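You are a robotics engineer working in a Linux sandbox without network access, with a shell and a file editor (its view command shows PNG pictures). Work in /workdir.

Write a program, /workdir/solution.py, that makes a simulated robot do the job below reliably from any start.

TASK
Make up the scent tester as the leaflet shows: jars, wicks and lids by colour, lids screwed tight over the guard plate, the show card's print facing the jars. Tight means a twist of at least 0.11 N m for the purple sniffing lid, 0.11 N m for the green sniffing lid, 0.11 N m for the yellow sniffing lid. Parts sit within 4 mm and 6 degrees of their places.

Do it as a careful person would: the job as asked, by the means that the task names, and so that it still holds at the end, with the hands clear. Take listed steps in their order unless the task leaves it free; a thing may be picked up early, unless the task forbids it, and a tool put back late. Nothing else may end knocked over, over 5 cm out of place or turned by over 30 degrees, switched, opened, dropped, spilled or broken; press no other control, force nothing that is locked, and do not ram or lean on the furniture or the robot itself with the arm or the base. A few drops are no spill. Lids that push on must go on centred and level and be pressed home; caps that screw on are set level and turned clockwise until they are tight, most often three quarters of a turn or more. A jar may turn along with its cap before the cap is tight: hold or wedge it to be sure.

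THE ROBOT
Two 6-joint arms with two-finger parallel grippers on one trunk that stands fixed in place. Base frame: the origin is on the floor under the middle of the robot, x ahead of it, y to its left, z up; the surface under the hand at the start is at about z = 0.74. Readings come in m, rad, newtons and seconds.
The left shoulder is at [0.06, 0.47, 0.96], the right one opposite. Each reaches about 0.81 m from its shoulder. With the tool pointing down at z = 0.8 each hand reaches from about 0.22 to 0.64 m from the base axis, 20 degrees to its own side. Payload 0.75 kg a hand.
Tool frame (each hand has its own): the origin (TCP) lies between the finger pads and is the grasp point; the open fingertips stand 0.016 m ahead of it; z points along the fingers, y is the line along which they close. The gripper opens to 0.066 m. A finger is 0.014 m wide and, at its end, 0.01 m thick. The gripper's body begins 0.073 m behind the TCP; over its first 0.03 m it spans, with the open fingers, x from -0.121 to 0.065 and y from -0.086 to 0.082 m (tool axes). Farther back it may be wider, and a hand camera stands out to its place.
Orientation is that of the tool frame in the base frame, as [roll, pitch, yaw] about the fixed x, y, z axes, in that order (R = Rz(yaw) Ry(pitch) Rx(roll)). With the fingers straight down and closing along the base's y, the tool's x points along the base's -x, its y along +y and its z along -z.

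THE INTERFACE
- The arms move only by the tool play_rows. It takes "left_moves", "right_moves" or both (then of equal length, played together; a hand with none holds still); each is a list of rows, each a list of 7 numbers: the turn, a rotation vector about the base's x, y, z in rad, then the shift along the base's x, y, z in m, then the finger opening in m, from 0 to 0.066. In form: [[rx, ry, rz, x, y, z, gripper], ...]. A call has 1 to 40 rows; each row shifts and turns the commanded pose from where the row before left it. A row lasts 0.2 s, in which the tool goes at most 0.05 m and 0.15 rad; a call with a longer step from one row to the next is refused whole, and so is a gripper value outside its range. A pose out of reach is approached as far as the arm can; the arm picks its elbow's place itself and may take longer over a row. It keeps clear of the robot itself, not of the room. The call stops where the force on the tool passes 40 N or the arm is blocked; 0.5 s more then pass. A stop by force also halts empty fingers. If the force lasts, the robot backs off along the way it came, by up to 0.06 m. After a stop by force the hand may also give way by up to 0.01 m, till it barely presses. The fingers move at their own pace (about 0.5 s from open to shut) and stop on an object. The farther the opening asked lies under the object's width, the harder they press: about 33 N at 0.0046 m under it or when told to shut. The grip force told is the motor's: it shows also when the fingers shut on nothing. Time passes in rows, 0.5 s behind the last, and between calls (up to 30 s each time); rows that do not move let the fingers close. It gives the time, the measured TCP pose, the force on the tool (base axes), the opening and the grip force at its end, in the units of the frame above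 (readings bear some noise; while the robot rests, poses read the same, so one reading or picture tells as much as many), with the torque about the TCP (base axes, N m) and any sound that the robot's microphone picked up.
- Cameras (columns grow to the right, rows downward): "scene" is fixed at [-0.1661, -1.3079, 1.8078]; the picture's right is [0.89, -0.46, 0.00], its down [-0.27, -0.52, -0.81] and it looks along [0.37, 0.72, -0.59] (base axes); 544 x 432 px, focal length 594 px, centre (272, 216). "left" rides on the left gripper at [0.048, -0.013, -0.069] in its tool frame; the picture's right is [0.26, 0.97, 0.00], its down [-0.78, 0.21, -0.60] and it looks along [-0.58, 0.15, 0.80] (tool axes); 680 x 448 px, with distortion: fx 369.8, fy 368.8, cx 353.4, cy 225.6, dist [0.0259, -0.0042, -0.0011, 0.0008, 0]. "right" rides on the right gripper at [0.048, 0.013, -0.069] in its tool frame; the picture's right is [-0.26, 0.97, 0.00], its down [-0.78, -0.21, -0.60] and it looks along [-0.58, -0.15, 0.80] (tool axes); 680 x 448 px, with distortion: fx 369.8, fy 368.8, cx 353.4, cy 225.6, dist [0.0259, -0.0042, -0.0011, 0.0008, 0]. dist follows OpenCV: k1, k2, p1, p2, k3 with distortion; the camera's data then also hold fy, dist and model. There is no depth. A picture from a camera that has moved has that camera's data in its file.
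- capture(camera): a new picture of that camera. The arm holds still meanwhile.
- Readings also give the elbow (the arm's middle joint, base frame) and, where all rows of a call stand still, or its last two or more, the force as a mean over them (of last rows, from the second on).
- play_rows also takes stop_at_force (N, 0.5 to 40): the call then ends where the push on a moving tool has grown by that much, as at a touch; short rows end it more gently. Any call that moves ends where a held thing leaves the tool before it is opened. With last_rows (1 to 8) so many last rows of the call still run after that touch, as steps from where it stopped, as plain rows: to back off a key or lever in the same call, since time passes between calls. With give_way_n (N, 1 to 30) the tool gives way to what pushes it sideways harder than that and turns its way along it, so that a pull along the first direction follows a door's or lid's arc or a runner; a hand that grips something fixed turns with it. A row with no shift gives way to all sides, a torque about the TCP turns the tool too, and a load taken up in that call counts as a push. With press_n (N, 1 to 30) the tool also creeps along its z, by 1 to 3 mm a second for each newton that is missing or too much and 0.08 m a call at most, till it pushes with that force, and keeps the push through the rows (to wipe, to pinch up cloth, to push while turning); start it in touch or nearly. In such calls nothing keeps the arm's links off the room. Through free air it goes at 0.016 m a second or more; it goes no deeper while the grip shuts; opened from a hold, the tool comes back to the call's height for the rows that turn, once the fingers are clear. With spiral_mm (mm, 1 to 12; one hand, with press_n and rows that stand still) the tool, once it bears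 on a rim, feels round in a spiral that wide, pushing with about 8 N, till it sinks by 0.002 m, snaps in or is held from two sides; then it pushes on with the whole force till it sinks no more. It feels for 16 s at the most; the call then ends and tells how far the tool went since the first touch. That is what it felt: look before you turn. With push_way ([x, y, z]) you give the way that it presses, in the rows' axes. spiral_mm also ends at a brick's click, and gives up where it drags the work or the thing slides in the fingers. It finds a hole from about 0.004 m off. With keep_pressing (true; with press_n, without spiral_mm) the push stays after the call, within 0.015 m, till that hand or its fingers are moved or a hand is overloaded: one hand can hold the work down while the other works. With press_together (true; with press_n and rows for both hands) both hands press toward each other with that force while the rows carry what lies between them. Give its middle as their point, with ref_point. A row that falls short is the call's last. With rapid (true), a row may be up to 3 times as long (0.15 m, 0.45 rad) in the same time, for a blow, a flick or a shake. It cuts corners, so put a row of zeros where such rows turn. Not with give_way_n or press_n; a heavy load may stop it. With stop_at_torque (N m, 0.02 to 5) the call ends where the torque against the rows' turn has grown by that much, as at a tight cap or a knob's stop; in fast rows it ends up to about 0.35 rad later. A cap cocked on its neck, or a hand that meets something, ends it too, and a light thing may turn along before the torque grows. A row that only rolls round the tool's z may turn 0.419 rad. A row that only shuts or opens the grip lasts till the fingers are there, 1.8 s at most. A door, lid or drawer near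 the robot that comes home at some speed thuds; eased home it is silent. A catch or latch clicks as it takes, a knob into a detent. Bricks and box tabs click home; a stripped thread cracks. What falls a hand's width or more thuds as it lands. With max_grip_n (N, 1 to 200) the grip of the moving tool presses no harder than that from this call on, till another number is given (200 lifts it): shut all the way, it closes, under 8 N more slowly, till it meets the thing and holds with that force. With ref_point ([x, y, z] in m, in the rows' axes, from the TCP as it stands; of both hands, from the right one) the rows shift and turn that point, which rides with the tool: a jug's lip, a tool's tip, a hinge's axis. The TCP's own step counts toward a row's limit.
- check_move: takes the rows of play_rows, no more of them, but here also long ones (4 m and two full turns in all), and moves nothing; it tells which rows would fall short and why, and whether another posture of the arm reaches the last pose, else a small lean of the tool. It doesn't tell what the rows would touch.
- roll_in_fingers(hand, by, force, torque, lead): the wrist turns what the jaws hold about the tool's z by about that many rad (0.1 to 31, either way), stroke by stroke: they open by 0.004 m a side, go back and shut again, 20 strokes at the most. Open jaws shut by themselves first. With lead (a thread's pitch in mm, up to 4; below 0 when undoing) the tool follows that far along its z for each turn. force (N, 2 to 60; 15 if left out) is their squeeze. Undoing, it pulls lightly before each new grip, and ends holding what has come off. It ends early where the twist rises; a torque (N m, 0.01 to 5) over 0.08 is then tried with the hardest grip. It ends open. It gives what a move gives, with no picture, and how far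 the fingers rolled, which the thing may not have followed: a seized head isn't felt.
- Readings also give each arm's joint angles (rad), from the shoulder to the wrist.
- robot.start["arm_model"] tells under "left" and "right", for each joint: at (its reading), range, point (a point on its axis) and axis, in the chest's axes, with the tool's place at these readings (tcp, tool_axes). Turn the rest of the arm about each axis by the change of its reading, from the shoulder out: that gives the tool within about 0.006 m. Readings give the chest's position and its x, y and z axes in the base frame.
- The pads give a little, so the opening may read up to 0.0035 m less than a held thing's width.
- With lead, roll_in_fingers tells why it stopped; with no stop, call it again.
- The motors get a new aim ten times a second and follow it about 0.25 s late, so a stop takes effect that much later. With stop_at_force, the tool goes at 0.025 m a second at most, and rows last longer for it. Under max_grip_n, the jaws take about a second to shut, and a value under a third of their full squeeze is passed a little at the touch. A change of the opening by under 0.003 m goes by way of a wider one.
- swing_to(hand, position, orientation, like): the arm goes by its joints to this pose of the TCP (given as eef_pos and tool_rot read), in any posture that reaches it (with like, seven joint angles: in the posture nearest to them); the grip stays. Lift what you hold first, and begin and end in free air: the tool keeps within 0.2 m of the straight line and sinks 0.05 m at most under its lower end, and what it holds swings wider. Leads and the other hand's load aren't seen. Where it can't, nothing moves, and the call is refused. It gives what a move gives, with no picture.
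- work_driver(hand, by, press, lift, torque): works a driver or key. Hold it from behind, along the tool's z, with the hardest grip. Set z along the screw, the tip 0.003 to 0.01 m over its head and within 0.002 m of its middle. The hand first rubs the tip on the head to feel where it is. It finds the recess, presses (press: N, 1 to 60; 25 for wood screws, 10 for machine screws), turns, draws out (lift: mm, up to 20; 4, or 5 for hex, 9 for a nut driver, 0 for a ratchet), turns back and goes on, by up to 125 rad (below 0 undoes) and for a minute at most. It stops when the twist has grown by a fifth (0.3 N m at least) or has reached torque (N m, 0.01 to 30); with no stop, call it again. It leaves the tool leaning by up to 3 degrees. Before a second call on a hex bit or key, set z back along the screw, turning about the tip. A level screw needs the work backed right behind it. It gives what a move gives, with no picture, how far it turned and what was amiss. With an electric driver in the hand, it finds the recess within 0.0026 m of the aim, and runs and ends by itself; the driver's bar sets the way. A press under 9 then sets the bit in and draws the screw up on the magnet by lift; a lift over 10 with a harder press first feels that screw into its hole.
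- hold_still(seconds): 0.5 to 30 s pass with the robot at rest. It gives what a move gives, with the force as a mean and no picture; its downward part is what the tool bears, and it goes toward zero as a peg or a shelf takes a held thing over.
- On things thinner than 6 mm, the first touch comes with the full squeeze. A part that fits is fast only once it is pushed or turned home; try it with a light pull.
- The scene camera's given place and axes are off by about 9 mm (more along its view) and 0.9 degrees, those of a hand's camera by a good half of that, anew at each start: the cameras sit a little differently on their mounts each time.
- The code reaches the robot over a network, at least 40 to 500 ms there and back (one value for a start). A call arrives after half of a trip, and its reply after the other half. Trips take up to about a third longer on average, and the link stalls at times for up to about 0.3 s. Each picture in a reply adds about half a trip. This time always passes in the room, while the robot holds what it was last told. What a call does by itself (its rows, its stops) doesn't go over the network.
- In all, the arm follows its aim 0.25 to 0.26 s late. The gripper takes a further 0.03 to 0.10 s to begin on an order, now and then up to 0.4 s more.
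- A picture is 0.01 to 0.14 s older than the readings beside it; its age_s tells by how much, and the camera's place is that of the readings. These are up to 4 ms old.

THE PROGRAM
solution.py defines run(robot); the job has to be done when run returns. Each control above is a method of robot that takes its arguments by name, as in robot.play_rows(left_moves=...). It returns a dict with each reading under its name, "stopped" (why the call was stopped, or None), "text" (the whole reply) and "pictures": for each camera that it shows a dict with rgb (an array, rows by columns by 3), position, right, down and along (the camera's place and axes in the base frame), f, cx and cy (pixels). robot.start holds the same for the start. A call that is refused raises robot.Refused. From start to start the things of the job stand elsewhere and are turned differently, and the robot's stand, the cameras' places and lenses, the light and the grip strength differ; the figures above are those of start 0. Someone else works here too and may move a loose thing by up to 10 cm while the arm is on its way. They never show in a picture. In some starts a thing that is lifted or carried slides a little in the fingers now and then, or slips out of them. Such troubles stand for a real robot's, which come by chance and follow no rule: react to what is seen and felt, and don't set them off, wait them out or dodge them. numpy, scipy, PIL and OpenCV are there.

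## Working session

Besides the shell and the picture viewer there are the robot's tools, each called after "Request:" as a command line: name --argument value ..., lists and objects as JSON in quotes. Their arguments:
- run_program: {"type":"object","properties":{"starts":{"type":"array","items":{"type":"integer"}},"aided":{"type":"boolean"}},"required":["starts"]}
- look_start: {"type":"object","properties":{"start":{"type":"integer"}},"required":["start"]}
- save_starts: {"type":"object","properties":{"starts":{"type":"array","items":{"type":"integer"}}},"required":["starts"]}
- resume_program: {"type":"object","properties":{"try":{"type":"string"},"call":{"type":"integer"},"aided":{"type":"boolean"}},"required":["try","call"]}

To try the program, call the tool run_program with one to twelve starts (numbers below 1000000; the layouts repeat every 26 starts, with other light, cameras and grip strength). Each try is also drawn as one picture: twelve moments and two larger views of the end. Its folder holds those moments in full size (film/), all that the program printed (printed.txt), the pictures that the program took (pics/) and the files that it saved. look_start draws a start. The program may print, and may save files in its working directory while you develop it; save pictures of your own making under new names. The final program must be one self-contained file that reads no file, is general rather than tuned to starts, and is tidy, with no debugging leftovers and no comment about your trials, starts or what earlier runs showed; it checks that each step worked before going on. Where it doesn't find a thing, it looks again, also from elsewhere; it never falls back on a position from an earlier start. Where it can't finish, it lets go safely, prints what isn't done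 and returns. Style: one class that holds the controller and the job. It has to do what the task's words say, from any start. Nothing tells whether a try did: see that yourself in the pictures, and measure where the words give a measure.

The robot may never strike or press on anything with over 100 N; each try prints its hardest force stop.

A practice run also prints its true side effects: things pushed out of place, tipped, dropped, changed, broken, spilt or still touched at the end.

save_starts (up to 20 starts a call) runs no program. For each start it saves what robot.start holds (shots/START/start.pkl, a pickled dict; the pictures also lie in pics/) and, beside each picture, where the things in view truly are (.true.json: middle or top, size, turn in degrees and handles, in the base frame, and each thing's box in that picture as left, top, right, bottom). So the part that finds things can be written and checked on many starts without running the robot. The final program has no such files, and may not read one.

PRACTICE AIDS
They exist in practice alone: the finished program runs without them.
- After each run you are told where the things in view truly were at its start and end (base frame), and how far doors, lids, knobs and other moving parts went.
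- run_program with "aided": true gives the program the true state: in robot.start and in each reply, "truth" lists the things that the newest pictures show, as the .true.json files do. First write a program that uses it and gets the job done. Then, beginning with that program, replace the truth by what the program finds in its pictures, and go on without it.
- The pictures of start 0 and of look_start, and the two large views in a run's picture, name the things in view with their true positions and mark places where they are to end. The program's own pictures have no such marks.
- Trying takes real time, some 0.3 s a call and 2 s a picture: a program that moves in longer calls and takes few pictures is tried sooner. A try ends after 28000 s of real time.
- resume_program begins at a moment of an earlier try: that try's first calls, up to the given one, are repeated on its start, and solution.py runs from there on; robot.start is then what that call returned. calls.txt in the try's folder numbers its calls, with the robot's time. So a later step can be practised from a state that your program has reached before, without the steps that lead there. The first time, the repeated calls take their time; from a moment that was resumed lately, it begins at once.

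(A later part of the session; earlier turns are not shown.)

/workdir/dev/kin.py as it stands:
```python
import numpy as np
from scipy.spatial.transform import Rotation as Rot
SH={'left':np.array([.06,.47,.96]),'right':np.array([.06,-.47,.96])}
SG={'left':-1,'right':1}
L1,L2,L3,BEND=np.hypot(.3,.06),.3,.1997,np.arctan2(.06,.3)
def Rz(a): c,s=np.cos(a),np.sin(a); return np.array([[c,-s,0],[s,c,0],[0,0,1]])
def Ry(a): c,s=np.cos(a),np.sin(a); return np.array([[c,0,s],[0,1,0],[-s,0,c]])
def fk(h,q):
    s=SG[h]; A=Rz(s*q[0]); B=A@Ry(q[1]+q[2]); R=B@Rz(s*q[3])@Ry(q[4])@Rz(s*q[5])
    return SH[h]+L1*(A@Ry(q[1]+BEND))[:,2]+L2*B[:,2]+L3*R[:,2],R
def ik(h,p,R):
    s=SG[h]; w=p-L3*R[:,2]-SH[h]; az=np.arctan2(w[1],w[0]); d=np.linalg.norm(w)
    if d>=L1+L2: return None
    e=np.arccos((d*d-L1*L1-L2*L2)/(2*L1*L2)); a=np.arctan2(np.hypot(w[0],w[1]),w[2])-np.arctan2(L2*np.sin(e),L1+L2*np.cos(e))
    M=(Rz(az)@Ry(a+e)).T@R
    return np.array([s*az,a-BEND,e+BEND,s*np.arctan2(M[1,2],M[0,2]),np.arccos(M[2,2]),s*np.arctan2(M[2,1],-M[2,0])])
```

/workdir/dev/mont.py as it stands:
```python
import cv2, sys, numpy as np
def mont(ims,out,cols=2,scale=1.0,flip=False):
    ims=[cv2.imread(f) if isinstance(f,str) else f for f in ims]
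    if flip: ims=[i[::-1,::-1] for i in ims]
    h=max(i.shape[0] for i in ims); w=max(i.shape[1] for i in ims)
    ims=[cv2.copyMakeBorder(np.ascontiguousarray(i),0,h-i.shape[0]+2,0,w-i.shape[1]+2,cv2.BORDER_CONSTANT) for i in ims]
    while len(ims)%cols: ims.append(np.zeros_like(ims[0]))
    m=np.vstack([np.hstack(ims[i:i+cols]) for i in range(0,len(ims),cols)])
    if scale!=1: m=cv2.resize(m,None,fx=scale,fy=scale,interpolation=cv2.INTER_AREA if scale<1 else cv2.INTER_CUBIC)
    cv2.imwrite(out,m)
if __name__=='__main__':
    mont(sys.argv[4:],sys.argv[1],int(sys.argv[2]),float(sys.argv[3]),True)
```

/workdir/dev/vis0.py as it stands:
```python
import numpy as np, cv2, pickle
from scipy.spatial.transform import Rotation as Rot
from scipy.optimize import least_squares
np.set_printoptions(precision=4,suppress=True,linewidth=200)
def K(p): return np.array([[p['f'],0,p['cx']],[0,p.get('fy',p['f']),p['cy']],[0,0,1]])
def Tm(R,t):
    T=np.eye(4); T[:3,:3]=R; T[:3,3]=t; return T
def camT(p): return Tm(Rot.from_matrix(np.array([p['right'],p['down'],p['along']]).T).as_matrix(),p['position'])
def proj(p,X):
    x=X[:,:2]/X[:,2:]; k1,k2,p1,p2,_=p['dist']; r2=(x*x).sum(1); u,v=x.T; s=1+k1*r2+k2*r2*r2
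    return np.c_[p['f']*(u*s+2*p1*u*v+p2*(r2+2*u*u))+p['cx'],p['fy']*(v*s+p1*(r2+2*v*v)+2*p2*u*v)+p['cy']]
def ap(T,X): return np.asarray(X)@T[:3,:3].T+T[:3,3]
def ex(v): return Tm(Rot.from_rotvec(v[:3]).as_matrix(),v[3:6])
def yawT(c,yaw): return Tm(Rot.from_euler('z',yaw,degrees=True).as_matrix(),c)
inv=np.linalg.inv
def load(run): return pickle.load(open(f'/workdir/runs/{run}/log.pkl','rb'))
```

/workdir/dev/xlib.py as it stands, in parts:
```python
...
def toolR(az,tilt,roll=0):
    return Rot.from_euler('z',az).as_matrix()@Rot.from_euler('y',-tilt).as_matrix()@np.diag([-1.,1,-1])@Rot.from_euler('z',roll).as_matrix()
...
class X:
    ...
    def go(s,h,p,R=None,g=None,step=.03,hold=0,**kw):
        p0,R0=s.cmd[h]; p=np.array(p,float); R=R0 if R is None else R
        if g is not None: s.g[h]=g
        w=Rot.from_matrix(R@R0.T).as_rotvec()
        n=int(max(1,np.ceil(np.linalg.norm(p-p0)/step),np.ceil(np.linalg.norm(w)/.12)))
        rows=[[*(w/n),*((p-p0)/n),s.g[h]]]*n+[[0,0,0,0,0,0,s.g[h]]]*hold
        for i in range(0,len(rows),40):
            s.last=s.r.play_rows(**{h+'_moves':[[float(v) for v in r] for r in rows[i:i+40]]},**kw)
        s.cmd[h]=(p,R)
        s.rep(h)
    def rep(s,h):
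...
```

```bash
cd /workdir/dev; cat > fit0.py <<'E'
from vis0 import *; from kin import *
from scipy.ndimage import gaussian_filter1d
def seg(a,b,step=.003,m=.002):
    a,b=np.array(a,float),np.array(b,float); L=np.linalg.norm(b-a); n=max(1,int((L-2*m)/step)+1); t=(b-a)/L
    return a+t*np.linspace(m,L-m,n)[:,None],np.tile(t,(n,1))
def rect(cx,cy,hx,hy,z):
    c=[(cx-hx,cy-hy,z),(cx+hx,cy-hy,z),(cx+hx,cy+hy,z),(cx-hx,cy+hy,z)]
    return [(c[i],c[(i+1)%4],np.array([(0,-1,0),(1,0,0),(0,1,0),(-1,0,0)][i])) for i in range(4)]
def fingers(p):
    g=cv2.GaussianBlur(p['rgb'],(0,0),1.5).max(2); m=(g<42).astype(np.uint8)
    m=cv2.morphologyEx(m,cv2.MORPH_OPEN,np.ones((7,7)))
    return cv2.dilate(m,np.ones((9,9)))>0
def profile(p,img,uv,n,r):
    s=np.arange(-r-3,r+3.01,.5); t=np.c_[-n[:,1],n[:,0]]; P=0
    for k in (-1.5,0,1.5):
        q=(uv[:,None]+k*t[:,None]+s[None,:,None]*n[:,None]).astype(np.float32)
        P=P+cv2.remap(img,q[...,0],q[...,1],cv2.INTER_CUBIC,borderMode=cv2.BORDER_REPLICATE)/3
    return s,P
def measure(p,img,mask,X,Tn,r,sign=None):
    uv=proj(p,X); d=proj(p,X+1e-4*Tn)-uv; d/=np.linalg.norm(d,axis=1,keepdims=True); n=np.c_[-d[:,1],d[:,0]]
    s,P=profile(p,img,uv,n,r); G=gaussian_filter1d(P,1.6,axis=1,order=1)*2
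    g=np.linalg.norm(G,axis=2)
    if sign is not None: g=np.where((sign[:,None]*G.sum(2))<0,0,g)
    pk=np.zeros_like(g); pk[:,1:-1]=np.where((g[:,1:-1]>=g[:,:-2])&(g[:,1:-1]>g[:,2:]),g[:,1:-1],0); pk[:,abs(s)>r]=0
    i=(np.sqrt(pk)*np.exp(-.5*(s/(.7*r))**2)).argmax(1).clip(1,len(s)-2); a=np.arange(len(i))
    y0,y1,y2=g[a,i-1],g[a,i],g[a,i+1]; off=s[i]+.25*(y0-y2)/np.minimum(y0-2*y1+y2,-1e-6)
    ok=(pk[a,i]>3)&(X[:,2]>.02)&(uv[:,0]>4)&(uv[:,0]<675)&(uv[:,1]>4)&(uv[:,1]<443)
    m=uv+off[:,None]*n
    for w in (uv,m): ok&=~mask[w[:,1].round().astype(int).clip(0,447),w[:,0].round().astype(int).clip(0,679)]
    return m,n,ok,y1
G0=dict(lx=.027,ly=.009,lc=-.054,pitch=.066,lz=.028,ox=.099,oy=.065,pc=-.011,ph=.0225,pi=.0205,pz=.026,fz=.008,sc=.058,sh=.003,si=.002,sz=.026,sl=.083)
def base_edges(G,c,which):
    E=[]
    for k in (-1,0,1):
        for a,b,n in rect(k*G['pitch'],G['lc'],G['lx'],G['ly'],G['lz']): E.append(('label',a,b,1))
    for a,b,n in rect(0,0,G['ox'],G['oy'],.028):
        if (c-a)@n<0: E.append(('outer',a,b,-1))
        elif which>1: E.append(('outer2',a,b,0))
    if which>0:
      for k in (-1,0,1):
        for (a,b,n),(a2,b2,_),(a3,b3,_) in zip(rect(k*G['pitch'],G['pc'],G['ph'],G['ph'],.028),rect(k*G['pitch'],G['pc'],G['pi'],G['pi'],G['pz']),rect(k*G['pitch'],G['pc'],G['pi'],G['pi'],G['fz'])):
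            u=(c-a2)@n/(c[2]-.028)
            if u>1.2: E.append(('near_top',a,b,1))
            elif 0.05<u<.6: E.append(('near_in',a2,b2,1))
            elif u<-.25: E.append(('far_in',a2,b2,1)); E.append(('floor',a3,b3,-1))
      for (a,b,n),(a2,b2,_) in list(zip(rect(0,G['sc'],G['sl'],G['sh'],.028),rect(0,G['sc'],G['sl']-G['sh']+G['si'],G['si'],G['sz']))):
            u=(c-a2)@n/(c[2]-.028)
            if u>.9: E.append(('s_top',a,b,1))
            elif u<.3: E.append(('s_in',a2,b2,1))
    return E
def samples(E,counts=None):
    P,Tn,S,N,C=[],[],[],[],[]
    for j,(nm,a,b,sg) in enumerate(E):
        a,b=np.array(a),np.array(b); L=np.linalg.norm(b-a); n=counts[j] if counts else max(2,int(L/.003)); f=(np.arange(n)+.5)/n*.9+.05
        P.append(a+f[:,None]*(b-a)); Tn.append(np.tile((b-a)/L,(n,1))); S+= [sg]*n; N+=[nm]*n; C.append(n)
    return np.vstack(P),np.vstack(Tn),np.array(S),np.array(N),C
def coarse(p,T):
    """search over small camera turns for the labels and outline"""
    img=cv2.GaussianBlur(p['rgb'].astype(np.float32),(0,0),2); gx=cv2.Sobel(img.sum(2),-1,1,0); gy=cv2.Sobel(img.sum(2),-1,0,1); mk=fingers(p); gx[mk]=0; gy[mk]=0
    P,Tn,S,N,_=samples(base_edges(G0,inv(T)[:3,3],0)); best=(-1e9,)
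    for rz in np.radians(np.arange(-7,7.1,1.4)):
      for sc in (-.06,-.03,0,.03,.06):
        T1=ex([0,0,rz,0,0,sc*T[2,3]])@T; X=ap(T1,P); uv=proj(p,X); d=proj(p,X+1e-4*Tn@T1[:3,:3].T)-uv; d/=np.linalg.norm(d,axis=1,keepdims=True); n=np.c_[-d[:,1],d[:,0]]*S[:,None]
        o=np.stack(np.meshgrid(np.arange(-54,55,3),np.arange(-54,55,3)),-1).reshape(-1,2); q=(uv[None,::2]+o[:,None]).astype(np.float32)
        v=cv2.remap(gx,q[...,0],q[...,1],0)*n[::2,0]+cv2.remap(gy,q[...,0],q[...,1],0)*n[::2,1]
        v=np.clip(v,-150,150).sum(1); i=v.argmax()
        if v[i]>best[0]: best=(v[i],ex([-o[i,1]/400,o[i,0]/400,0,0,0,0])@T1)
    return best[1]
def fitbase(p,T,G=G0,which=0,rs=(14,10,6,4,3,2)):
    img=p['rgb'].astype(np.float32); mk=fingers(p)
    for r in rs:
        P,Tn,S,N,_=samples(base_edges(G,inv(T)[:3,3],which))
        m,n,ok,_=measure(p,img,mk,ap(T,P),Tn@T[:3,:3].T,r,S)
        f=lambda v:((proj(p,ap(T@ex(v),P[ok]))-m[ok])*n[ok]).sum(1)
        s=least_squares(f,np.zeros(6),loss='cauchy',f_scale=r/6,x_scale=[1,1,1,.1,.1,.1]); T=T@ex(s.x)
    return T,np.median(abs(s.fun)),ok.sum()
def draw(p,T,P,im=None,col=(0,0,255),z=1):
    im=cv2.resize(p['rgb'][...,::-1],None,fx=z,fy=z,interpolation=cv2.INTER_CUBIC) if im is None else im
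    for u in proj(p,ap(T,P)): 
        if abs(u).max()<5000: cv2.circle(im,tuple(int(round(16*((v+.5)*z-.5))) for v in u),16,col,-1,cv2.LINE_AA,4)
    return im
E
python3 - <<'E'
from fit0 import *; from mont import mont
out=[]
for run in ('005_start1','005_start2','005_start4'):
    st,log,rec=load(run); b=[t for t in st['truth'] if t['name']=='tester base'][0]; B=yawT([*b['centre'][:2],.74],b['yaw']); ims=[]
    for tag,h,d,r in log:
        p=d['pictures'][h]; E=camT(p); T,e,n=fitbase(p,coarse(p,inv(E)@B)); W=B@inv(T)
        out.append((run,tag,h,p,r,T,B,e,n))
        if run=='005_start1': print(tag,h,'%.2f'%e,n,np.round(1000*(W[:3,3]-E[:3,3]),1),np.round(np.degrees(Rot.from_matrix(W[:3,:3]@E[:3,:3].T).as_rotvec()),2))
        ims.append(draw(p,T,samples(base_edges(G0,inv(T)[:3,3],1))[0]))
    mont(ims[:12],f'/tmp/{run}.png',3,.75,True)
pickle.dump(out,open('/tmp/fits.pkl','wb'))
E
```

```text
view left 0.09 257 [-0.4  5.7 -2.3] [ 0.95 -0.6  -2.14]
view left 0.08 258 [1.  6.2 0.2] [ 1.11 -0.31 -1.88]
view left 0.10 235 [ 3.1  2.7 -1.5] [ 0.8  -0.68 -2.24]
view left 0.12 336 [ 0.4  2.9 -0.9] [ 0.69 -0.9  -2.13]
view left 0.15 296 [ 6.2 -0.2 -0.1] [ 0.46 -0.62 -2.25]
view left 0.15 297 [6.1 0.2 0.5] [ 0.63 -0.44 -2.22]
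view left 0.22 249 [-1.6  1.  -8. ] [-1.24 -0.8  -1.18]
view left 0.10 255 [-0.6  4.  -1.8] [ 0.69 -0.84 -2.27]
view left 0.16 304 [ 4.2 -4.4  2.2] [ 1.17 -0.26 -1.95]
view left 0.16 300 [ 4.8  1.9 -0.5] [ 0.65 -0.59 -2.25]
view left 0.13 327 [-2.2  4.3 -1.6] [ 0.59 -1.01 -2.22]
view left 0.23 281 [ 6.  -2.3  1.5] [ 0.82 -0.39 -2.21]
fing left 0.11 273 [ 3.4  3.4 -0.7] [ 0.89 -0.65 -2.18]
fing left 0.10 230 [ 3.3  3.3 -0.8] [ 0.95 -0.69 -2.19]
fing left 0.11 184 [ 3.1  3.2 -1.1] [ 0.95 -0.76 -2.18]
fing left 0.13 151 [ 3.1  3.2 -1. ] [ 0.94 -0.77 -2.15]
fing left 0.08 131 [ 3.4  3.7 -0.9] [ 0.8  -0.68 -2.21]
fing left 0.06 129 [ 3.4  3.9 -0.7] [ 0.71 -0.64 -2.23]
small left 0.10 272 [ 3.4  3.5 -0.8] [ 0.89 -0.65 -2.18]
small left 0.10 262 [ 3.4  3.5 -0.6] [ 0.88 -0.68 -2.17]
small left 0.11 272 [ 3.6  3.7 -0.8] [ 0.86 -0.62 -2.19]
small left 0.12 265 [ 3.7  3.3 -0.6] [ 0.86 -0.53 -2.19]
small left 0.11 272 [ 3.7  3.7 -0.7] [ 0.86 -0.59 -2.19]
small left 0.09 259 [ 3.3  3.3 -0.4] [ 0.9  -0.62 -2.2 ]
small left 0.11 271 [ 3.8  3.4 -0.9] [ 0.87 -0.59 -2.2 ]
small left 0.12 271 [ 3.4  3.5 -0.7] [ 0.84 -0.58 -2.19]
small left 0.11 273 [ 3.5  3.4 -0.7] [ 0.85 -0.6  -2.17]
small left 0.11 272 [ 3.7  3.6 -0.4] [ 0.86 -0.62 -2.2 ]
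view right 0.17 295 [-11.3   6.3   0.5] [ 2.06  0.38 -6.15]
view right 0.11 212 [-7.2  8.9  1.8] [ 2.04  0.85 -6.62]
view right 0.08 231 [-2.5  6.6  3.8] [ 2.93  1.23 -6.07]
view right 0.14 245 [-8.9  9.9  0.2] [ 3.56  1.26 -6.21]
view right 0.10 249 [-13.    3.7  -4.5] [ 4.43  0.99 -5.28]
view right 0.11 275 [-12.3   5.5  -3.2] [ 3.1  -0.08 -5.04]
view right 0.16 242 [-9.8  8.1 -1.8] [ 3.41  0.57 -5.75]
view right 0.11 268 [-11.8   2.6  -5.8] [ 3.97 -0.13 -4.63]
view right 0.20 307 [-11.    3.9   1. ] [ 1.55  0.4  -6.32]
view right 0.12 344 [-12.4   0.   -5.5] [ 4.13 -0.31 -4.5 ]
view right 0.10 227 [-7.5 10.7  1.9] [ 4.01  1.72 -5.85]
view right 0.17 314 [-11.8   1.5  -3.4] [ 4.5   1.08 -5.35]
fing right 0.15 254 [-9.9  7.1 -2.4] [ 3.48  0.41 -5.45]
fing right 0.14 220 [-10.    7.2  -2.4] [ 3.44  0.37 -5.45]
fing right 0.15 180 [-10.3   7.3  -3. ] [ 3.41  0.24 -5.44]
fing right 0.14 151 [-10.1   7.   -2.7] [ 3.49  0.36 -5.45]
fing right 0.09 146 [-9.7  6.7 -2.3] [ 3.57  0.51 -5.43]
fing right 0.10 160 [-9.8  6.7 -2.6] [ 3.6   0.45 -5.43]
small right 0.14 253 [-10.1   6.8  -2.4] [ 3.46  0.4  -5.42]
small right 0.15 251 [-10.    6.7  -2.3] [ 3.5   0.4  -5.35]
small right 0.16 248 [-9.6  7.2 -2.1] [ 3.35  0.32 -5.52]
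small right 0.17 243 [-9.8  7.4 -2.3] [ 3.34  0.32 -5.66]
small right 0.15 253 [-10.    7.4  -2.3] [ 3.42  0.41 -5.52]
small right 0.15 266 [-9.9  7.2 -2.2] [ 3.42  0.47 -5.49]
small right 0.16 260 [-9.8  7.1 -2.2] [ 3.41  0.45 -5.51]
small right 0.14 245 [-10.    7.2  -2.3] [ 3.42  0.33 -5.48]
small right 0.14 254 [-10.    7.   -2.3] [ 3.39  0.34 -5.47]
small right 0.15 249 [-10.    7.3  -2.3] [ 3.42  0.4  -5.51]
```

View /tmp/005_start1.png

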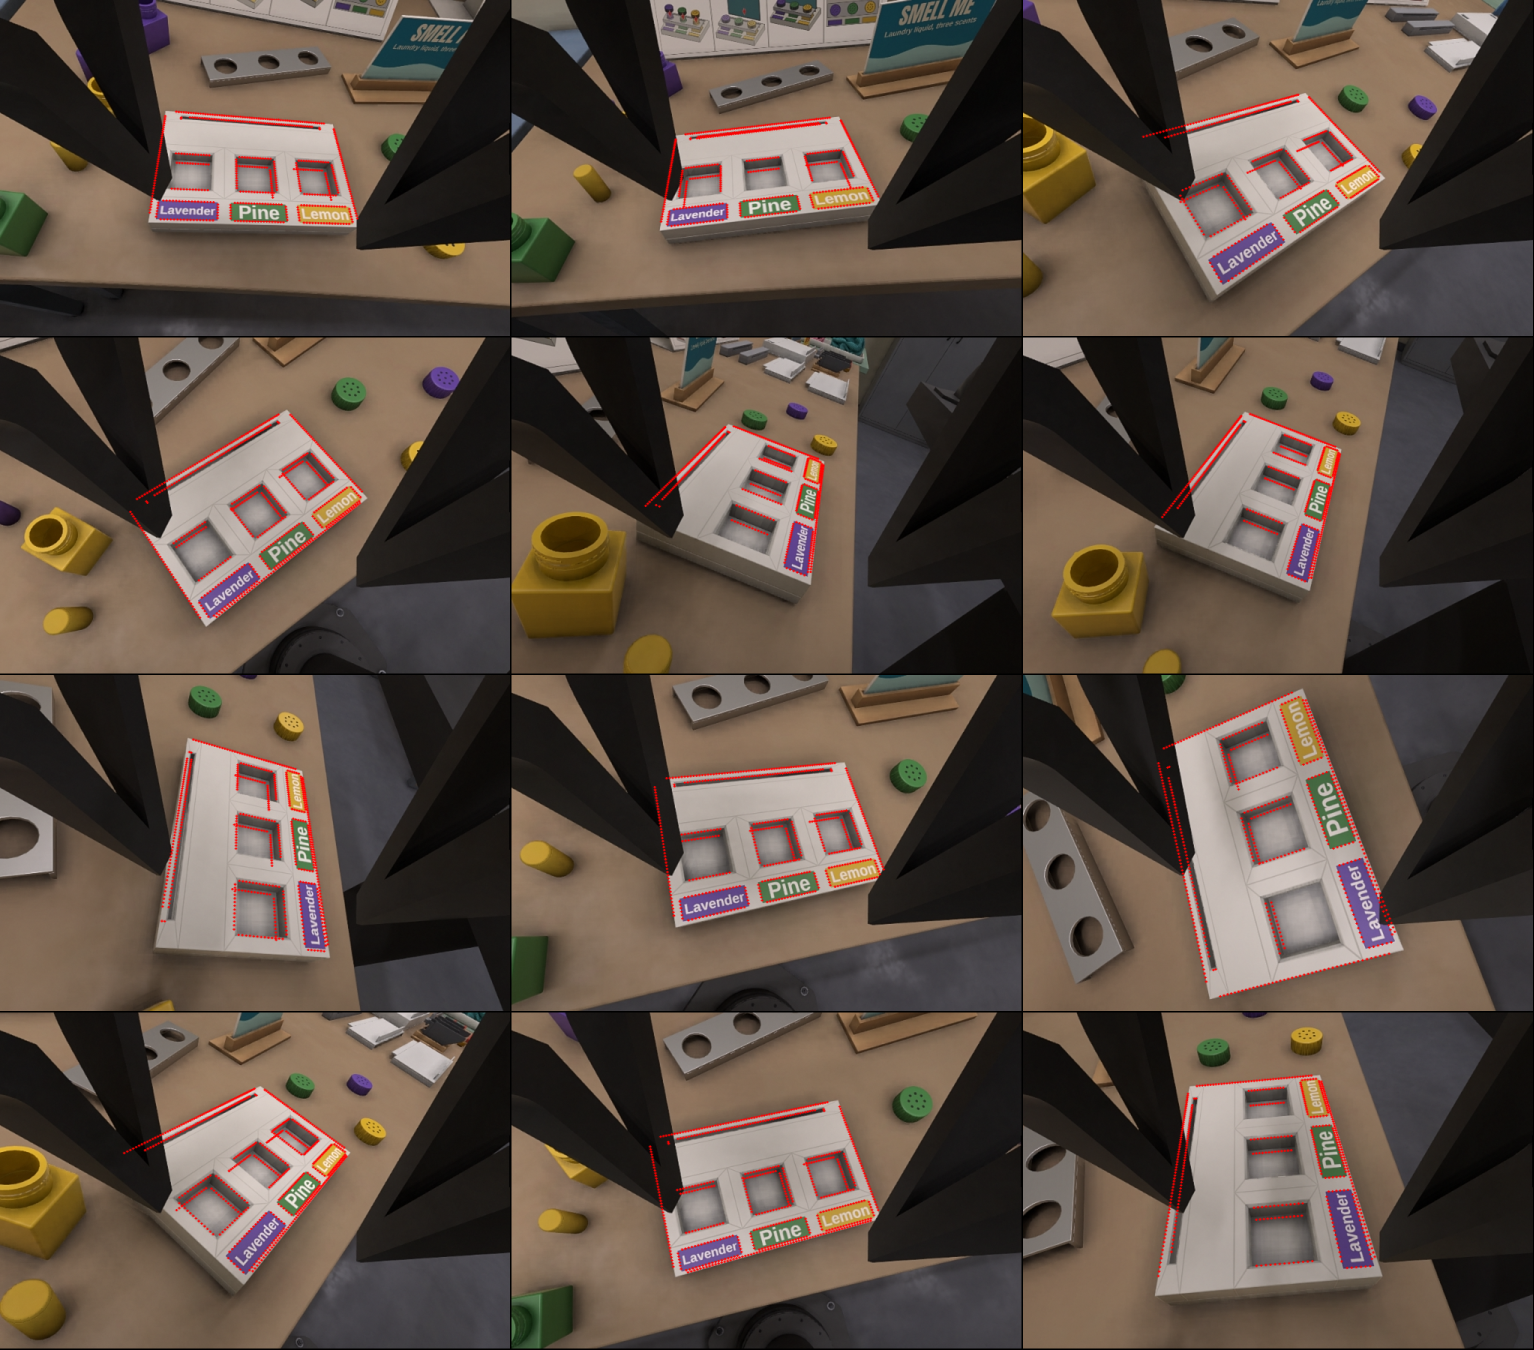

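```bash
cd /workdir/dev; cat > ba0.py <<'E'
from fit0 import *
out=pickle.load(open('/tmp/fits.pkl','rb'))
V=[o for o in out if o[1]=='view']
G=dict(G0); keys=[k for k in G if k not in('pitch',)]
Ts=[o[5] for o in V]
for it,r in enumerate((4,3,2,1.5)):
    A=np.zeros((len(keys)+4,)*2); bb=np.zeros(len(keys)+4); res={}
    for i,o in enumerate(V):
        p=o[3]; Ts[i],e,n=fitbase(p,Ts[i],G,0 if it<1 else 1,(3,2)); T=Ts[i]; c=inv(T)[:3,3]
        E=base_edges(G,c,1); P,Tn,S,N,C=samples(E)
        m,n,ok,_=measure(p,p['rgb'].astype(np.float32),fingers(p),ap(T,P),Tn@T[:3,:3].T,r if it else 3,S)
        if it==0:
            m2,n2,ok2,_=measure(p,p['rgb'].astype(np.float32),fingers(p),ap(T,P),Tn@T[:3,:3].T,8,S); f=N=='floor'; m[f],ok[f]=m2[f],ok2[f]
        def f(v,g):
            G1={**G,**{k:G[k]+g[j] for j,k in enumerate(keys)}}; E1=base_edges(G1,c,1)
            if [e[0] for e in E1]!=[e[0] for e in E]: E1=E
            p1={**p,'f':p['f']+g[-4]*1e3,'fy':p['fy']+g[-3]*1e3,'cx':p['cx']+g[-2]*1e3,'cy':p['cy']+g[-1]*1e3}
            return ((proj(p1,ap(T@ex(v),samples(E1,C)[0][ok]))-m[ok])*n[ok]).sum(1)
        z=np.zeros(len(keys)+4); r0=f(np.zeros(6),z)
        Jv=np.array([(f(e*1e-7,z)-r0)/1e-7 for e in np.eye(6)]).T; Jg=np.array([(f(np.zeros(6),e*1e-7)-r0)/1e-7 for e in np.eye(len(z))]).T
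        w=1/np.sqrt(1+(r0/(r/6 if it else 3))**2); Jv*=w[:,None]; Jg*=w[:,None]; Pj=np.eye(len(w))-Jv@np.linalg.pinv(Jv)
        A+=Jg.T@Pj@Jg; bb+=Jg.T@Pj@(r0*w)
        for nm in set(N): res.setdefault(nm,[]).extend(r0[N[ok]==nm])
    print('intr',-1e3*np.linalg.solve(A+1e4*np.eye(len(A)),bb)[-4:])
    d=-np.linalg.solve(A[:-4,:-4]+1e4*np.eye(len(keys)),bb[:-4])
    for j,k in enumerate(keys): G[k]+=d[j]
    print({k:round(1000*float(v),2) for k,v in G.items()}); print({str(k):(len(v),round(float(np.median(v)),2),round(float(np.median(np.abs(v))),2)) for k,v in res.items()})
out=[(*o[:5],fitbase(o[3],o[5],G,1,(3,2,1.5))[0],*o[6:]) for o in out]
pickle.dump(out,open('/tmp/fits2.pkl','wb'))
E
time python3 ba0.py
```

```text
intr [-3.8854 -2.9622 -1.4025 -4.1828]
{'lx': 27.03, 'ly': 9.0, 'lc': -53.04, 'pitch': 66.0, 'lz': 28.11, 'ox': 99.02, 'oy': 65.02, 'pc': -10.12, 'ph': 22.5, 'pi': 20.68, 'pz': 25.84, 'fz': 10.53, 'sc': 58.2, 'sh': 3.36, 'si': 2.18, 'sz': 26.36, 'sl': 82.67}
{'s_in': (3971, -0.58, 0.64), 'far_in': (4759, -0.18, 0.26), 'outer': (9341, -0.05, 0.13), 'near_in': (2868, -0.29, 0.45), 'floor': (4307, -3.05, 3.11), 'label': (9553, -0.04, 0.11), 's_top': (764, -0.19, 0.19), 'near_top': (388, 0.07, 0.12)}
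intr [-0.4697 -0.4041 -0.4195 -0.4864]
{'lx': 27.04, 'ly': 9.0, 'lc': -53.01, 'pitch': 66.0, 'lz': 28.06, 'ox': 99.0, 'oy': 65.02, 'pc': -10.03, 'ph': 22.54, 'pi': 20.67, 'pz': 25.78, 'fz': 11.54, 'sc': 58.03, 'sh': 3.11, 'si': 2.29, 'sz': 26.43, 'sl': 82.19}
{'s_in': (4626, -0.02, 0.19), 'far_in': (4687, 0.04, 0.09), 'outer': (9424, -0.0, 0.05), 'near_in': (2941, -0.06, 0.29), 'floor': (4140, -0.88, 0.89), 'label': (9413, -0.01, 0.09), 's_top': (764, 0.04, 0.15), 'near_top': (375, -0.02, 0.07)}
intr [-0.2203 -0.1424 -0.442  -0.5032]
{'lx': 27.04, 'ly': 9.0, 'lc': -53.01, 'pitch': 66.0, 'lz': 28.04, 'ox': 99.0, 'oy': 65.0, 'pc': -10.01, 'ph': 22.55, 'pi': 20.66, 'pz': 25.78, 'fz': 11.64, 'sc': 57.99, 'sh': 3.06, 'si': 2.31, 'sz': 26.43, 'sl': 82.08}
{'s_in': (4625, -0.01, 0.14), 'far_in': (4683, 0.01, 0.06), 'outer': (9337, 0.0, 0.05), 'near_in': (2884, -0.04, 0.26), 'floor': (4090, -0.07, 0.11), 'label': (9821, -0.0, 0.08), 's_top': (750, -0.01, 0.13), 'near_top': (375, -0.02, 0.06)}
intr [-0.1687 -0.086  -0.388  -0.4527]
{'lx': 27.04, 'ly': 9.0, 'lc': -53.0, 'pitch': 66.0, 'lz': 28.04, 'ox': 98.99, 'oy': 65.0, 'pc': -10.0, 'ph': 22.55, 'pi': 20.65, 'pz': 25.79, 'fz': 11.66, 'sc': 57.98, 'sh': 3.05, 'si': 2.31, 'sz': 26.41, 'sl': 82.06}
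{'s_in': (4603, -0.01, 0.14), 'far_in': (4684, -0.0, 0.06), 'outer': (9337, -0.0, 0.05), 'near_in': (2769, -0.04, 0.24), 'floor': (4067, -0.01, 0.09), 'label': (9822, -0.0, 0.08), 's_top': (750, -0.02, 0.13), 'near_top': (375, -0.01, 0.05)}
real	1m20.840s
user	1m48.029s
sys	0m1.202s
```

```bash
cd /workdir/dev; cat > cal0.py <<'E'
from fit0 import *
out=pickle.load(open('/tmp/fits2.pkl','rb'))
def frames(h,q):
    s=SG[h]; A=Rz(s*q[0]); B=A@Ry(q[1]+q[2]); C=B@Rz(s*q[3]); R=C@Ry(q[4])@Rz(s*q[5])
    e=SH[h]+L1*(A@Ry(q[1]+BEND))[:,2]; w=e+L2*B[:,2]
    return [SH[h],SH[h],e,w,w,w],[s*np.array([0,0,1.]),A[:,1],A[:,1],s*B[:,2],C[:,1],s*R[:,2]],w,R
def grav(h,q):
    pt,ax,w,R=frames(h,q); e=pt[2]
    ms=[(1,.8,SH[h]+.67*(e-SH[h])),(2,.75,e+.55*(w-e)),(4,.9,w+R@[-.012,0,.085])]
    return np.array([sum(ax[j]@np.cross(c-pt[j],[0,0,-9.81*m]) for k,m,c in ms if k>=min(j,4)) for j in range(6)])
if __name__=='__main__':
  for run in ('005_start1','005_start2','005_start4'):
    V=[o for o in out if o[0]==run and o[1]=='view']; M={}
    for h in SH:
        o=[o for o in V if o[2]==h][0]; r=o[4][3]; Tt=Tm(Rot.from_euler('xyz',r[h+'_tool_rot']).as_matrix(),r[h+'_eef_pos']); M[h]=inv(Tt)@camT(o[3])
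        if run=='005_start1': print(M[h])
    Q=[]
    for o in V:
        Tt=camT(o[3])@inv(M[o[2]]); q=ik(o[2],Tt[:3,3],Tt[:3,:3]); Q.append((q,grav(o[2],q)))
    for name,use in (('mount',[0]),('off',[0,1]),('off+grav',[0,1,2]),('off+grav+root',[0,1,2,3]),('off+root',[0,1,3])):
        def f(x,raw=False):
            x=x.copy(); b=x[:3]; X=x[3:].reshape(2,4,6)*np.isin(np.arange(4),use)[None,:,None]; res=[]
            for o,(q,g) in zip(V,Q):
                h=o[2]; m=X[int(h=='right')]; p,R=fk(h,q+m[1]+m[2]*g); C=Tm(np.eye(3),SH[h])@ex(m[3])@Tm(R,p-SH[h])@M[h]@ex(m[0]); D=inv(o[6]@ex([0,0,b[2],b[0],b[1],0]))@C@o[5]
                res.append(np.r_[Rot.from_matrix(D[:3,:3]).as_rotvec()/.002,D[:3,3]/.0003])
            if raw: return np.array(res)*np.r_[[np.degrees(.002)]*3,[.3]*3]
            return np.r_[np.ravel(res),b/[.0003,.0003,.005],(x[3:].reshape(2,4,6)/np.array([[.01]*3+[.004]*3,[.05]*6,[.01,.01,.01,.1,.1,.3],[.02]*3+[.005]*3])).ravel()]
        s=least_squares(f,np.zeros(51),x_scale=.01); r=f(s.x,True)
        print(run,name,'rms deg/mm',np.sqrt((r[:12]**2).mean(0)).round(2),np.sqrt((r[12:]**2).mean(0)).round(2))
        if name.startswith('off+grav'): print((1000*s.x[3:].reshape(8,6)).round(1).reshape(2,4,6)[:,use].reshape(2,-1))
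E
time python3 cal0.py
```

```text
[[ 0.2553 -0.7738 -0.5797  0.0473]
 [ 0.9669  0.2052  0.1519 -0.0128]
 [ 0.0014 -0.5992  0.8006 -0.0698]
 [ 0.      0.      0.      1.    ]]
[[-0.2545 -0.7773 -0.5753  0.047 ]
 [ 0.9671 -0.2042 -0.1519  0.0131]
 [ 0.0007 -0.595   0.8037 -0.0691]
 [ 0.      0.      0.      1.    ]]
005_start1 mount rms deg/mm [0.31 0.33 0.11 1.58 1.84 1.69] [1.32 1.1  0.68 2.49 4.62 2.45]
005_start1 off rms deg/mm [0.11 0.11 0.05 0.17 0.17 0.29] [0.2  0.17 0.06 0.59 0.49 0.41]
005_start1 off+grav rms deg/mm [0.1  0.09 0.05 0.14 0.16 0.23] [0.16 0.19 0.08 0.41 0.38 0.21]
[[  0.    3.8   2.3   4.7   1.1   1.9   0.2   7.1  -2.8  -7.4  12.4 -24.9  -0.   -0.5  -1.1   2.5   2.4  35. ]
 [ -2.9   4.    5.9   1.6  -3.1   1.3  -2.4 -11.6 -21.4  39.3 -40.7  72.    0.   -0.1   9.9  11.4 -14.2 -19.6]]
005_start1 off+grav+root rms deg/mm [0.03 0.02 0.02 0.1  0.08 0.16] [0.03 0.03 0.04 0.09 0.13 0.18]
[[ -1.2   6.1   4.3   3.9   0.9   1.5   4.4  -6.1  -6.5  -9.7  12.1 -24.5  -0.   -0.2   1.2  -0.1  -1.   14.2   1.2   9.3  -0.7   2.8  -0.1  -0.7]
 [ -0.1   2.7   4.9   1.5  -1.5   2.7  -9.5  -2.7 -11.1  36.5 -38.2  70.   -0.   -0.5   1.4  -2.9  -3.9  -4.   -4.5   7.8  -1.5  -8.7  -3.1   0.8]]
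005_start1 off+root rms deg/mm [0.02 0.02 0.03 0.1  0.08 0.18] [0.03 0.03 0.05 0.11 0.15 0.22]
005_start2 mount rms deg/mm [1.13 1.31 0.5  4.78 1.85 2.75] [0.59 0.52 0.39 1.22 1.82 1.83]
005_start2 off rms deg/mm [0.16 0.15 0.09 0.63 0.39 0.37] [0.08 0.08 0.03 0.17 0.23 0.18]
005_start2 off+grav rms deg/mm [0.15 0.17 0.08 0.46 0.3  0.24] [0.09 0.07 0.02 0.14 0.22 0.13]
[[ -5.4  -0.3  -2.5   2.   -1.4  -2.1  21.5 -18.  -10.6 -25.3 -46.4  29.6  -0.    1.2   6.9  13.3 -18.1 -26.6]
 [  0.3  -2.7  -1.1   0.1   1.3   3.3   3.2   4.8   4.5 -23.7   6.3  19.   -0.   -0.2  -1.4  -4.2   2.3   6.3]]
005_start2 off+grav+root rms deg/mm [0.03 0.03 0.04 0.13 0.1  0.16] [0.02 0.02 0.02 0.12 0.17 0.06]
[[ -3.    0.3  -1.8   2.2  -0.1  -1.7   8.2   1.8 -10.3 -25.1 -40.8  24.    0.    0.    1.3   2.7  -2.7  13.4   2.5   0.8  -1.3  -9.5   0.   -0.4]
 [ -0.3  -1.    0.3  -0.4   0.8   3.4   7.5   3.9   3.9 -21.7   4.2  17.9   0.   -0.3   0.3  -0.4  -1.4  -7.8  -1.9  -3.5   1.2   2.3   0.4   1.1]]
005_start2 off+root rms deg/mm [0.03 0.04 0.04 0.14 0.1  0.18] [0.02 0.02 0.01 0.12 0.18 0.08]
005_start4 mount rms deg/mm [1.56 1.27 0.66 2.87 5.46 3.94] [0.5  0.7  0.41 2.31 2.06 1.77]
005_start4 off rms deg/mm [0.15 0.17 0.12 0.35 0.33 0.6 ] [0.13 0.18 0.2  0.86 0.4  0.79]
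005_start4 off+grav rms deg/mm [0.17 0.18 0.07 0.21 0.29 0.36] [0.1  0.17 0.17 0.63 0.49 0.76]
[[ 12.7   4.6   1.9   4.4   3.3 -12.5   4.1  22.9  -2.2 -42.6  42.6  -3.1  -0.   -0.9  -5.2  -2.9  12.2 103.2]
 [ -7.8   0.3  -1.    3.7  -1.4   7.5  13.9   0.5  -8.3 -15.9 -14.9   2.5  -0.   -0.7   3.6  13.7 -11.3  82.4]]
005_start4 off+grav+root rms deg/mm [0.04 0.07 0.04 0.13 0.15 0.3 ] [0.09 0.14 0.16 0.64 0.46 0.77]
[[  8.1   5.7   2.7   4.3   1.1 -11.5   7.8  -5.4   4.8 -42.7  39.   -4.2   0.   -0.5  -2.8  -2.5   5.1  62.2  12.7  13.1  -1.2   6.   -1.7   3.3]
 [ -8.1  -1.5  -2.6   4.3  -1.7   7.5   7.8  11.1 -15.3 -17.7 -15.9   3.9  -0.   -1.    4.8  13.9  -8.1  83.    7.1  -0.1   1.2  -1.5   0.2   0.9]]
005_start4 off+root rms deg/mm [0.05 0.04 0.06 0.2  0.19 0.37] [0.08 0.16 0.19 0.79 0.38 0.76]
real	1m13.278s
user	1m19.488s
sys	0m0.328s
```

```bash
cd /workdir/dev; cat > cal1.py <<'E'
from cal0 import *
np.set_printoptions(precision=2,suppress=True,linewidth=200)
CAL={}
for run in ('005_start1','005_start2','005_start4'):
  for h in SH:
    V=[o for o in out if o[0]==run and o[2]==h]
    r=V[13][4][3]; Tt=Tm(Rot.from_euler('xyz',r[h+'_tool_rot']).as_matrix(),r[h+'_eef_pos']); 
    Ms=np.array([inv(Tm(Rot.from_euler('xyz',o[4][3][h+'_tool_rot']).as_matrix(),o[4][3][h+'_eef_pos']))@camT(o[3]) for o in V]); M=Tm(Rot.from_matrix(Ms[:,:3,:3]).mean().as_matrix(),np.median(Ms[:,:3,3],0))
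    print(run,h,'M',1000*M[:3,3],1000*Ms[:12,:3,3].std(0),1000*Ms[12:18,:3,3].std(0),1000*Ms[18:,:3,3].std(0))
    Q=[]
    for o in V:
        Tt=camT(o[3])@inv(M); q=ik(o[2],Tt[:3,3],Tt[:3,:3]); Q.append((q,grav(o[2],q)))
    def f(x,raw=False):
        m=x.reshape(4,6); res=[]
        for o,(q,g) in zip(V,Q):
            qq=q+m[1]; p,R=fk(h,qq); pt,ax,w,_=frames(h,qq); p=p+m[2,0]*(pt[2]-pt[1])/L1+m[2,1]*(pt[3]-pt[2])/L2
            C=Tm(np.eye(3),SH[h])@ex(m[3])@Tm(R,p-SH[h])@M@ex(m[0]); D=inv(o[6])@C@o[5]
            res.append(np.r_[Rot.from_matrix(D[:3,:3]).as_rotvec()/.002,D[:3,3]/.0003])
        if raw: return np.array(res)*np.r_[[np.degrees(.002)]*3,[.3]*3]
        return np.r_[np.ravel(res),(m/np.array([[.01]*3+[.005]*3,[.04]*6,[.002]*6,[.02]*3+[.007]*3])).ravel()]
    s=least_squares(f,np.zeros(24),x_scale=.01,loss='soft_l1'); r=f(s.x,True); print(np.sqrt((r**2).mean(0)),1000*s.x)
    CAL[run,h]=M@ex(s.x[:6])
    if run=='005_start4' and h=='right': print(r[:20])
pickle.dump(CAL,open('/tmp/mounts.pkl','wb'))
from mont import mont
V=[o for o in out if o[0]=='005_start1' and o[2]=='right' and o[1]=='fing']
mont([(255*(o[3]['rgb'][...,::-1]/255.)**.5).astype(np.uint8) for o in V[:6:]][::1][:6],'/tmp/a.png',2,1)
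E
time python3 cal1.py
```

```text
005_start1 left M [ 48.29 -12.03 -69.65] [0.5  0.36 0.52] [0.07 0.11 0.06] [0.18 0.22 0.22]
[0.04 0.03 0.02 0.11 0.11 0.17] [ -1.89   5.43   4.74   3.85   0.52   1.91   9.45  -8.79  -2.47  -9.45  12.84 -21.85   0.19   0.48   0.    -0.    -0.     0.     2.07   9.28  -2.32   5.05   2.66  -0.65]
005_start1 right M [ 47.5   13.48 -69.47] [0.57 0.51 0.45] [0.13 0.05 0.17] [0.17 0.13 0.21]
[0.02 0.02 0.03 0.12 0.17 0.17] [  0.09   2.93   4.97   1.47  -1.32   2.3  -13.21  -7.27  -4.91  36.15 -37.45  69.78  -0.45  -0.17  -0.    -0.     0.     0.    -2.33   6.94  -3.17 -10.93  -0.31  -0.35]
005_start2 left M [ 47.04 -12.54 -69.6 ] [0.41 0.72 0.51] [0.1  0.07 0.11] [0.24 0.23 0.27]
[0.04 0.05 0.03 0.14 0.1  0.17] [ -3.76   0.33  -1.9    2.05  -0.1   -1.61   4.12  -0.79  -8.22 -25.77 -39.02  25.09   0.25   0.1   -0.     0.    -0.    -0.     5.2    3.3   -1.03 -11.89  -1.37  -0.82]
005_start2 right M [ 47.26  12.08 -69.5 ] [0.68 0.65 0.37] [0.15 0.09 0.09] [0.17 0.18 0.18]
[0.02 0.02 0.01 0.11 0.15 0.08] [ -0.49  -1.17   0.47  -0.37   0.68   3.8   10.86  -1.35   6.36 -22.15   4.99  17.38   0.16   0.42   0.    -0.    -0.     0.    -1.95  -2.77   2.64   4.59  -1.84   0.65]
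005_start4 left M [ 46.41 -12.82 -69.06] [0.42 1.04 0.32] [0.05 0.15 0.11] [0.09 0.25 0.16]
[0.06 0.04 0.04 0.15 0.14 0.25] [  8.47   5.12   2.75   4.17   1.13 -11.53  11.47 -11.06   1.85 -41.69  36.67  -1.32  -0.37   1.44   0.     0.     0.     0.    10.25   9.84  -2.78   8.61   0.42   3.27]
005_start4 right M [ 47.14  11.72 -69.57] [0.69 0.73 0.47] [0.12 0.06 0.15] [0.25 0.16 0.19]
[0.13 0.18 0.13 0.56 0.4  0.54] [ -6.32  -0.31  -0.92   4.12  -0.16   5.46   2.1   -2.27  -0.07 -17.83 -18.74   0.8   -1.31  -0.34   0.    -0.     0.     0.    -2.31   4.93   0.53  -3.94   3.06   1.74]
[[ 0.13  0.04 -0.06  0.27 -0.08 -0.13]
 [ 0.03 -0.05  0.09  0.09  0.02  0.26]
 [ 0.18 -0.    0.01  0.08 -0.14  0.08]
 [-0.01 -0.02  0.04 -0.03 -0.02  0.14]
 [-0.04  0.03  0.01  0.1  -0.02 -0.14]
 [-0.06  0.64 -0.66 -2.86  1.9   2.77]
 [ 0.05 -0.03  0.03  0.31 -0.09 -0.17]
 [ 0.01 -0.03  0.04 -0.09 -0.18 -0.2 ]
 [ 0.05  0.02 -0.04  0.06  0.08  0.02]
 [ 0.11 -0.06  0.05 -0.1  -0.12 -0.16]
 [-0.02 -0.01  0.06 -0.41  0.07  0.12]
 [-0.    0.04  0.02 -0.13  0.17 -0.08]
 [ 0.02  0.01 -0.05 -0.06  0.24 -0.24]
 [ 0.01 -0.   -0.03  0.21  0.17  0.14]
 [ 0.01  0.   -0.02  0.18  0.05  0.17]
 [-0.05  0.   -0.01  0.04 -0.14  0.06]
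 [-0.32 -0.05  0.07 -0.04 -0.44 -0.32]
 [-0.55 -0.68  0.14  0.24 -0.44  0.22]
 [-0.   -0.01 -0.01  0.05 -0.19  0.05]
 [-0.03  0.03 -0.01 -0.04  0.01 -0.05]]
real	0m44.336s
user	0m43.728s
sys	0m0.316s
```

View /tmp/a.png

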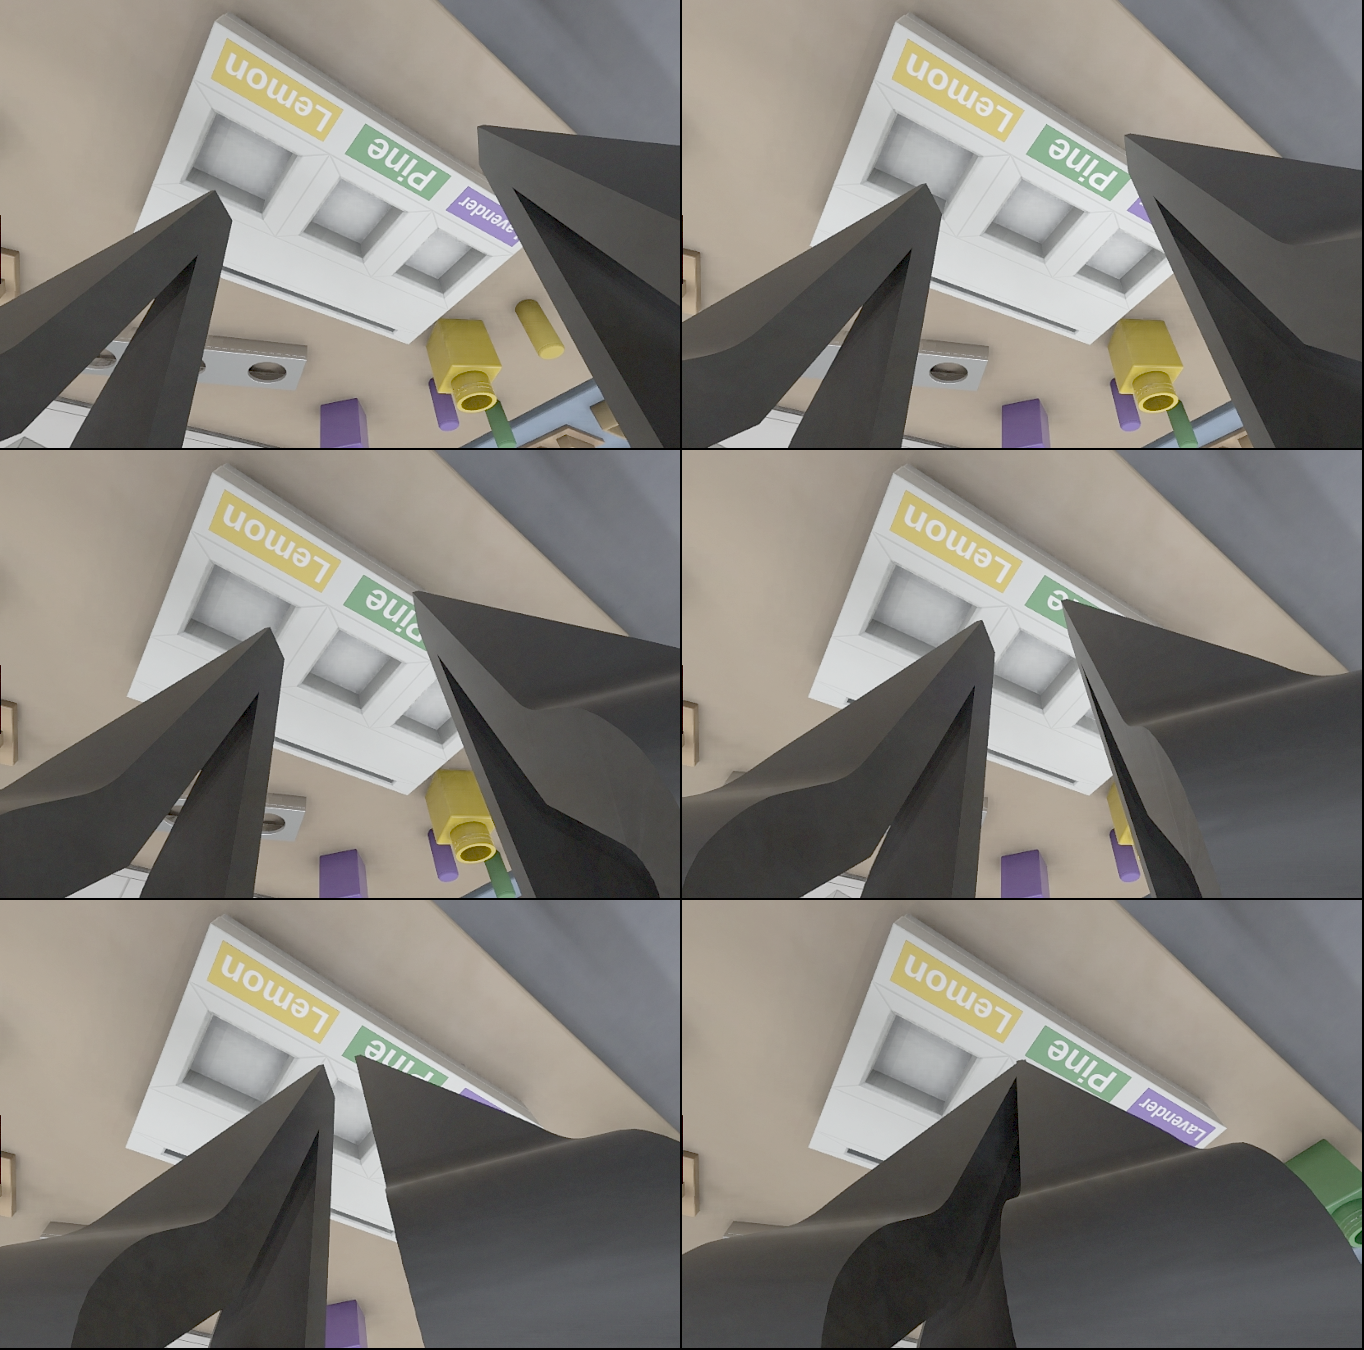

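```bash
cd /workdir; sed -i 's/^        s.rep(h)$/        pass/' dev/xlib.py; cat > dev/e3.py <<'E'
def run(robot):
    x=X(robot); rec=[]; rng=np.random.default_rng(int(robot.start['left_eef_pos'][0]*1e4))
    def keep(h,tag): rec.append((tag,h,x.cmd[h],{k:v for k,v in x.last.items() if k not in('pictures','text','truth')}))
    for h in SH: x.go(h,[.3,-SG[h]*.35,1.0],toolR(0,0))
    for h in SH:
        for k in range(7):
            while True:
                az=SG[h]*rng.uniform(.45,.85); t=rng.choice([0,0,.3,.6]); r=rng.uniform(.42,.585)+.2*np.sin(t)
                p=np.array([.06+r*np.cos(az),SH[h][1]+r*np.sin(az),.88]); R=toolR(az+rng.uniform(-.5,.5),t,rng.uniform(-.5,.5)*(t==0)); q0=ik(h,p,R)
                if q0 is not None and q0[2]>.6 and p[0]<.53: break
            x.go(h,p,R); keep(h,'big')
            if k<2:
                for i in range(2): x.last=robot.hold_still(seconds=1.); keep(h,'hold')
                for i in range(4): x.go(h,p,R); keep(h,'zero')
            q=q0
            for i in range(26):
                s=rng.choice([.005,.015,.04])*np.array([.5,1,1.5,1,1,1]); q=q0+np.clip(q-q0+s*rng.normal(size=6)*(rng.random(6)<.8),-np.array([.03,.04,.06,.05,.05,.05]),[.03,.04,.06,.05,.05,.05])
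                x.go(h,*fk(h,q)); keep(h,'small')
                if i%6==0: x.last=robot.hold_still(seconds=.5); keep(h,'hold')
        x.go(h,[.3,-SG[h]*.35,1.0],toolR(0,0))
    pickle.dump((robot.start,x.log,rec),open('log.pkl','wb'))
E
cat dev/xlib.py dev/kin.py dev/e3.py > solution.py
```

```text
(no output)
```

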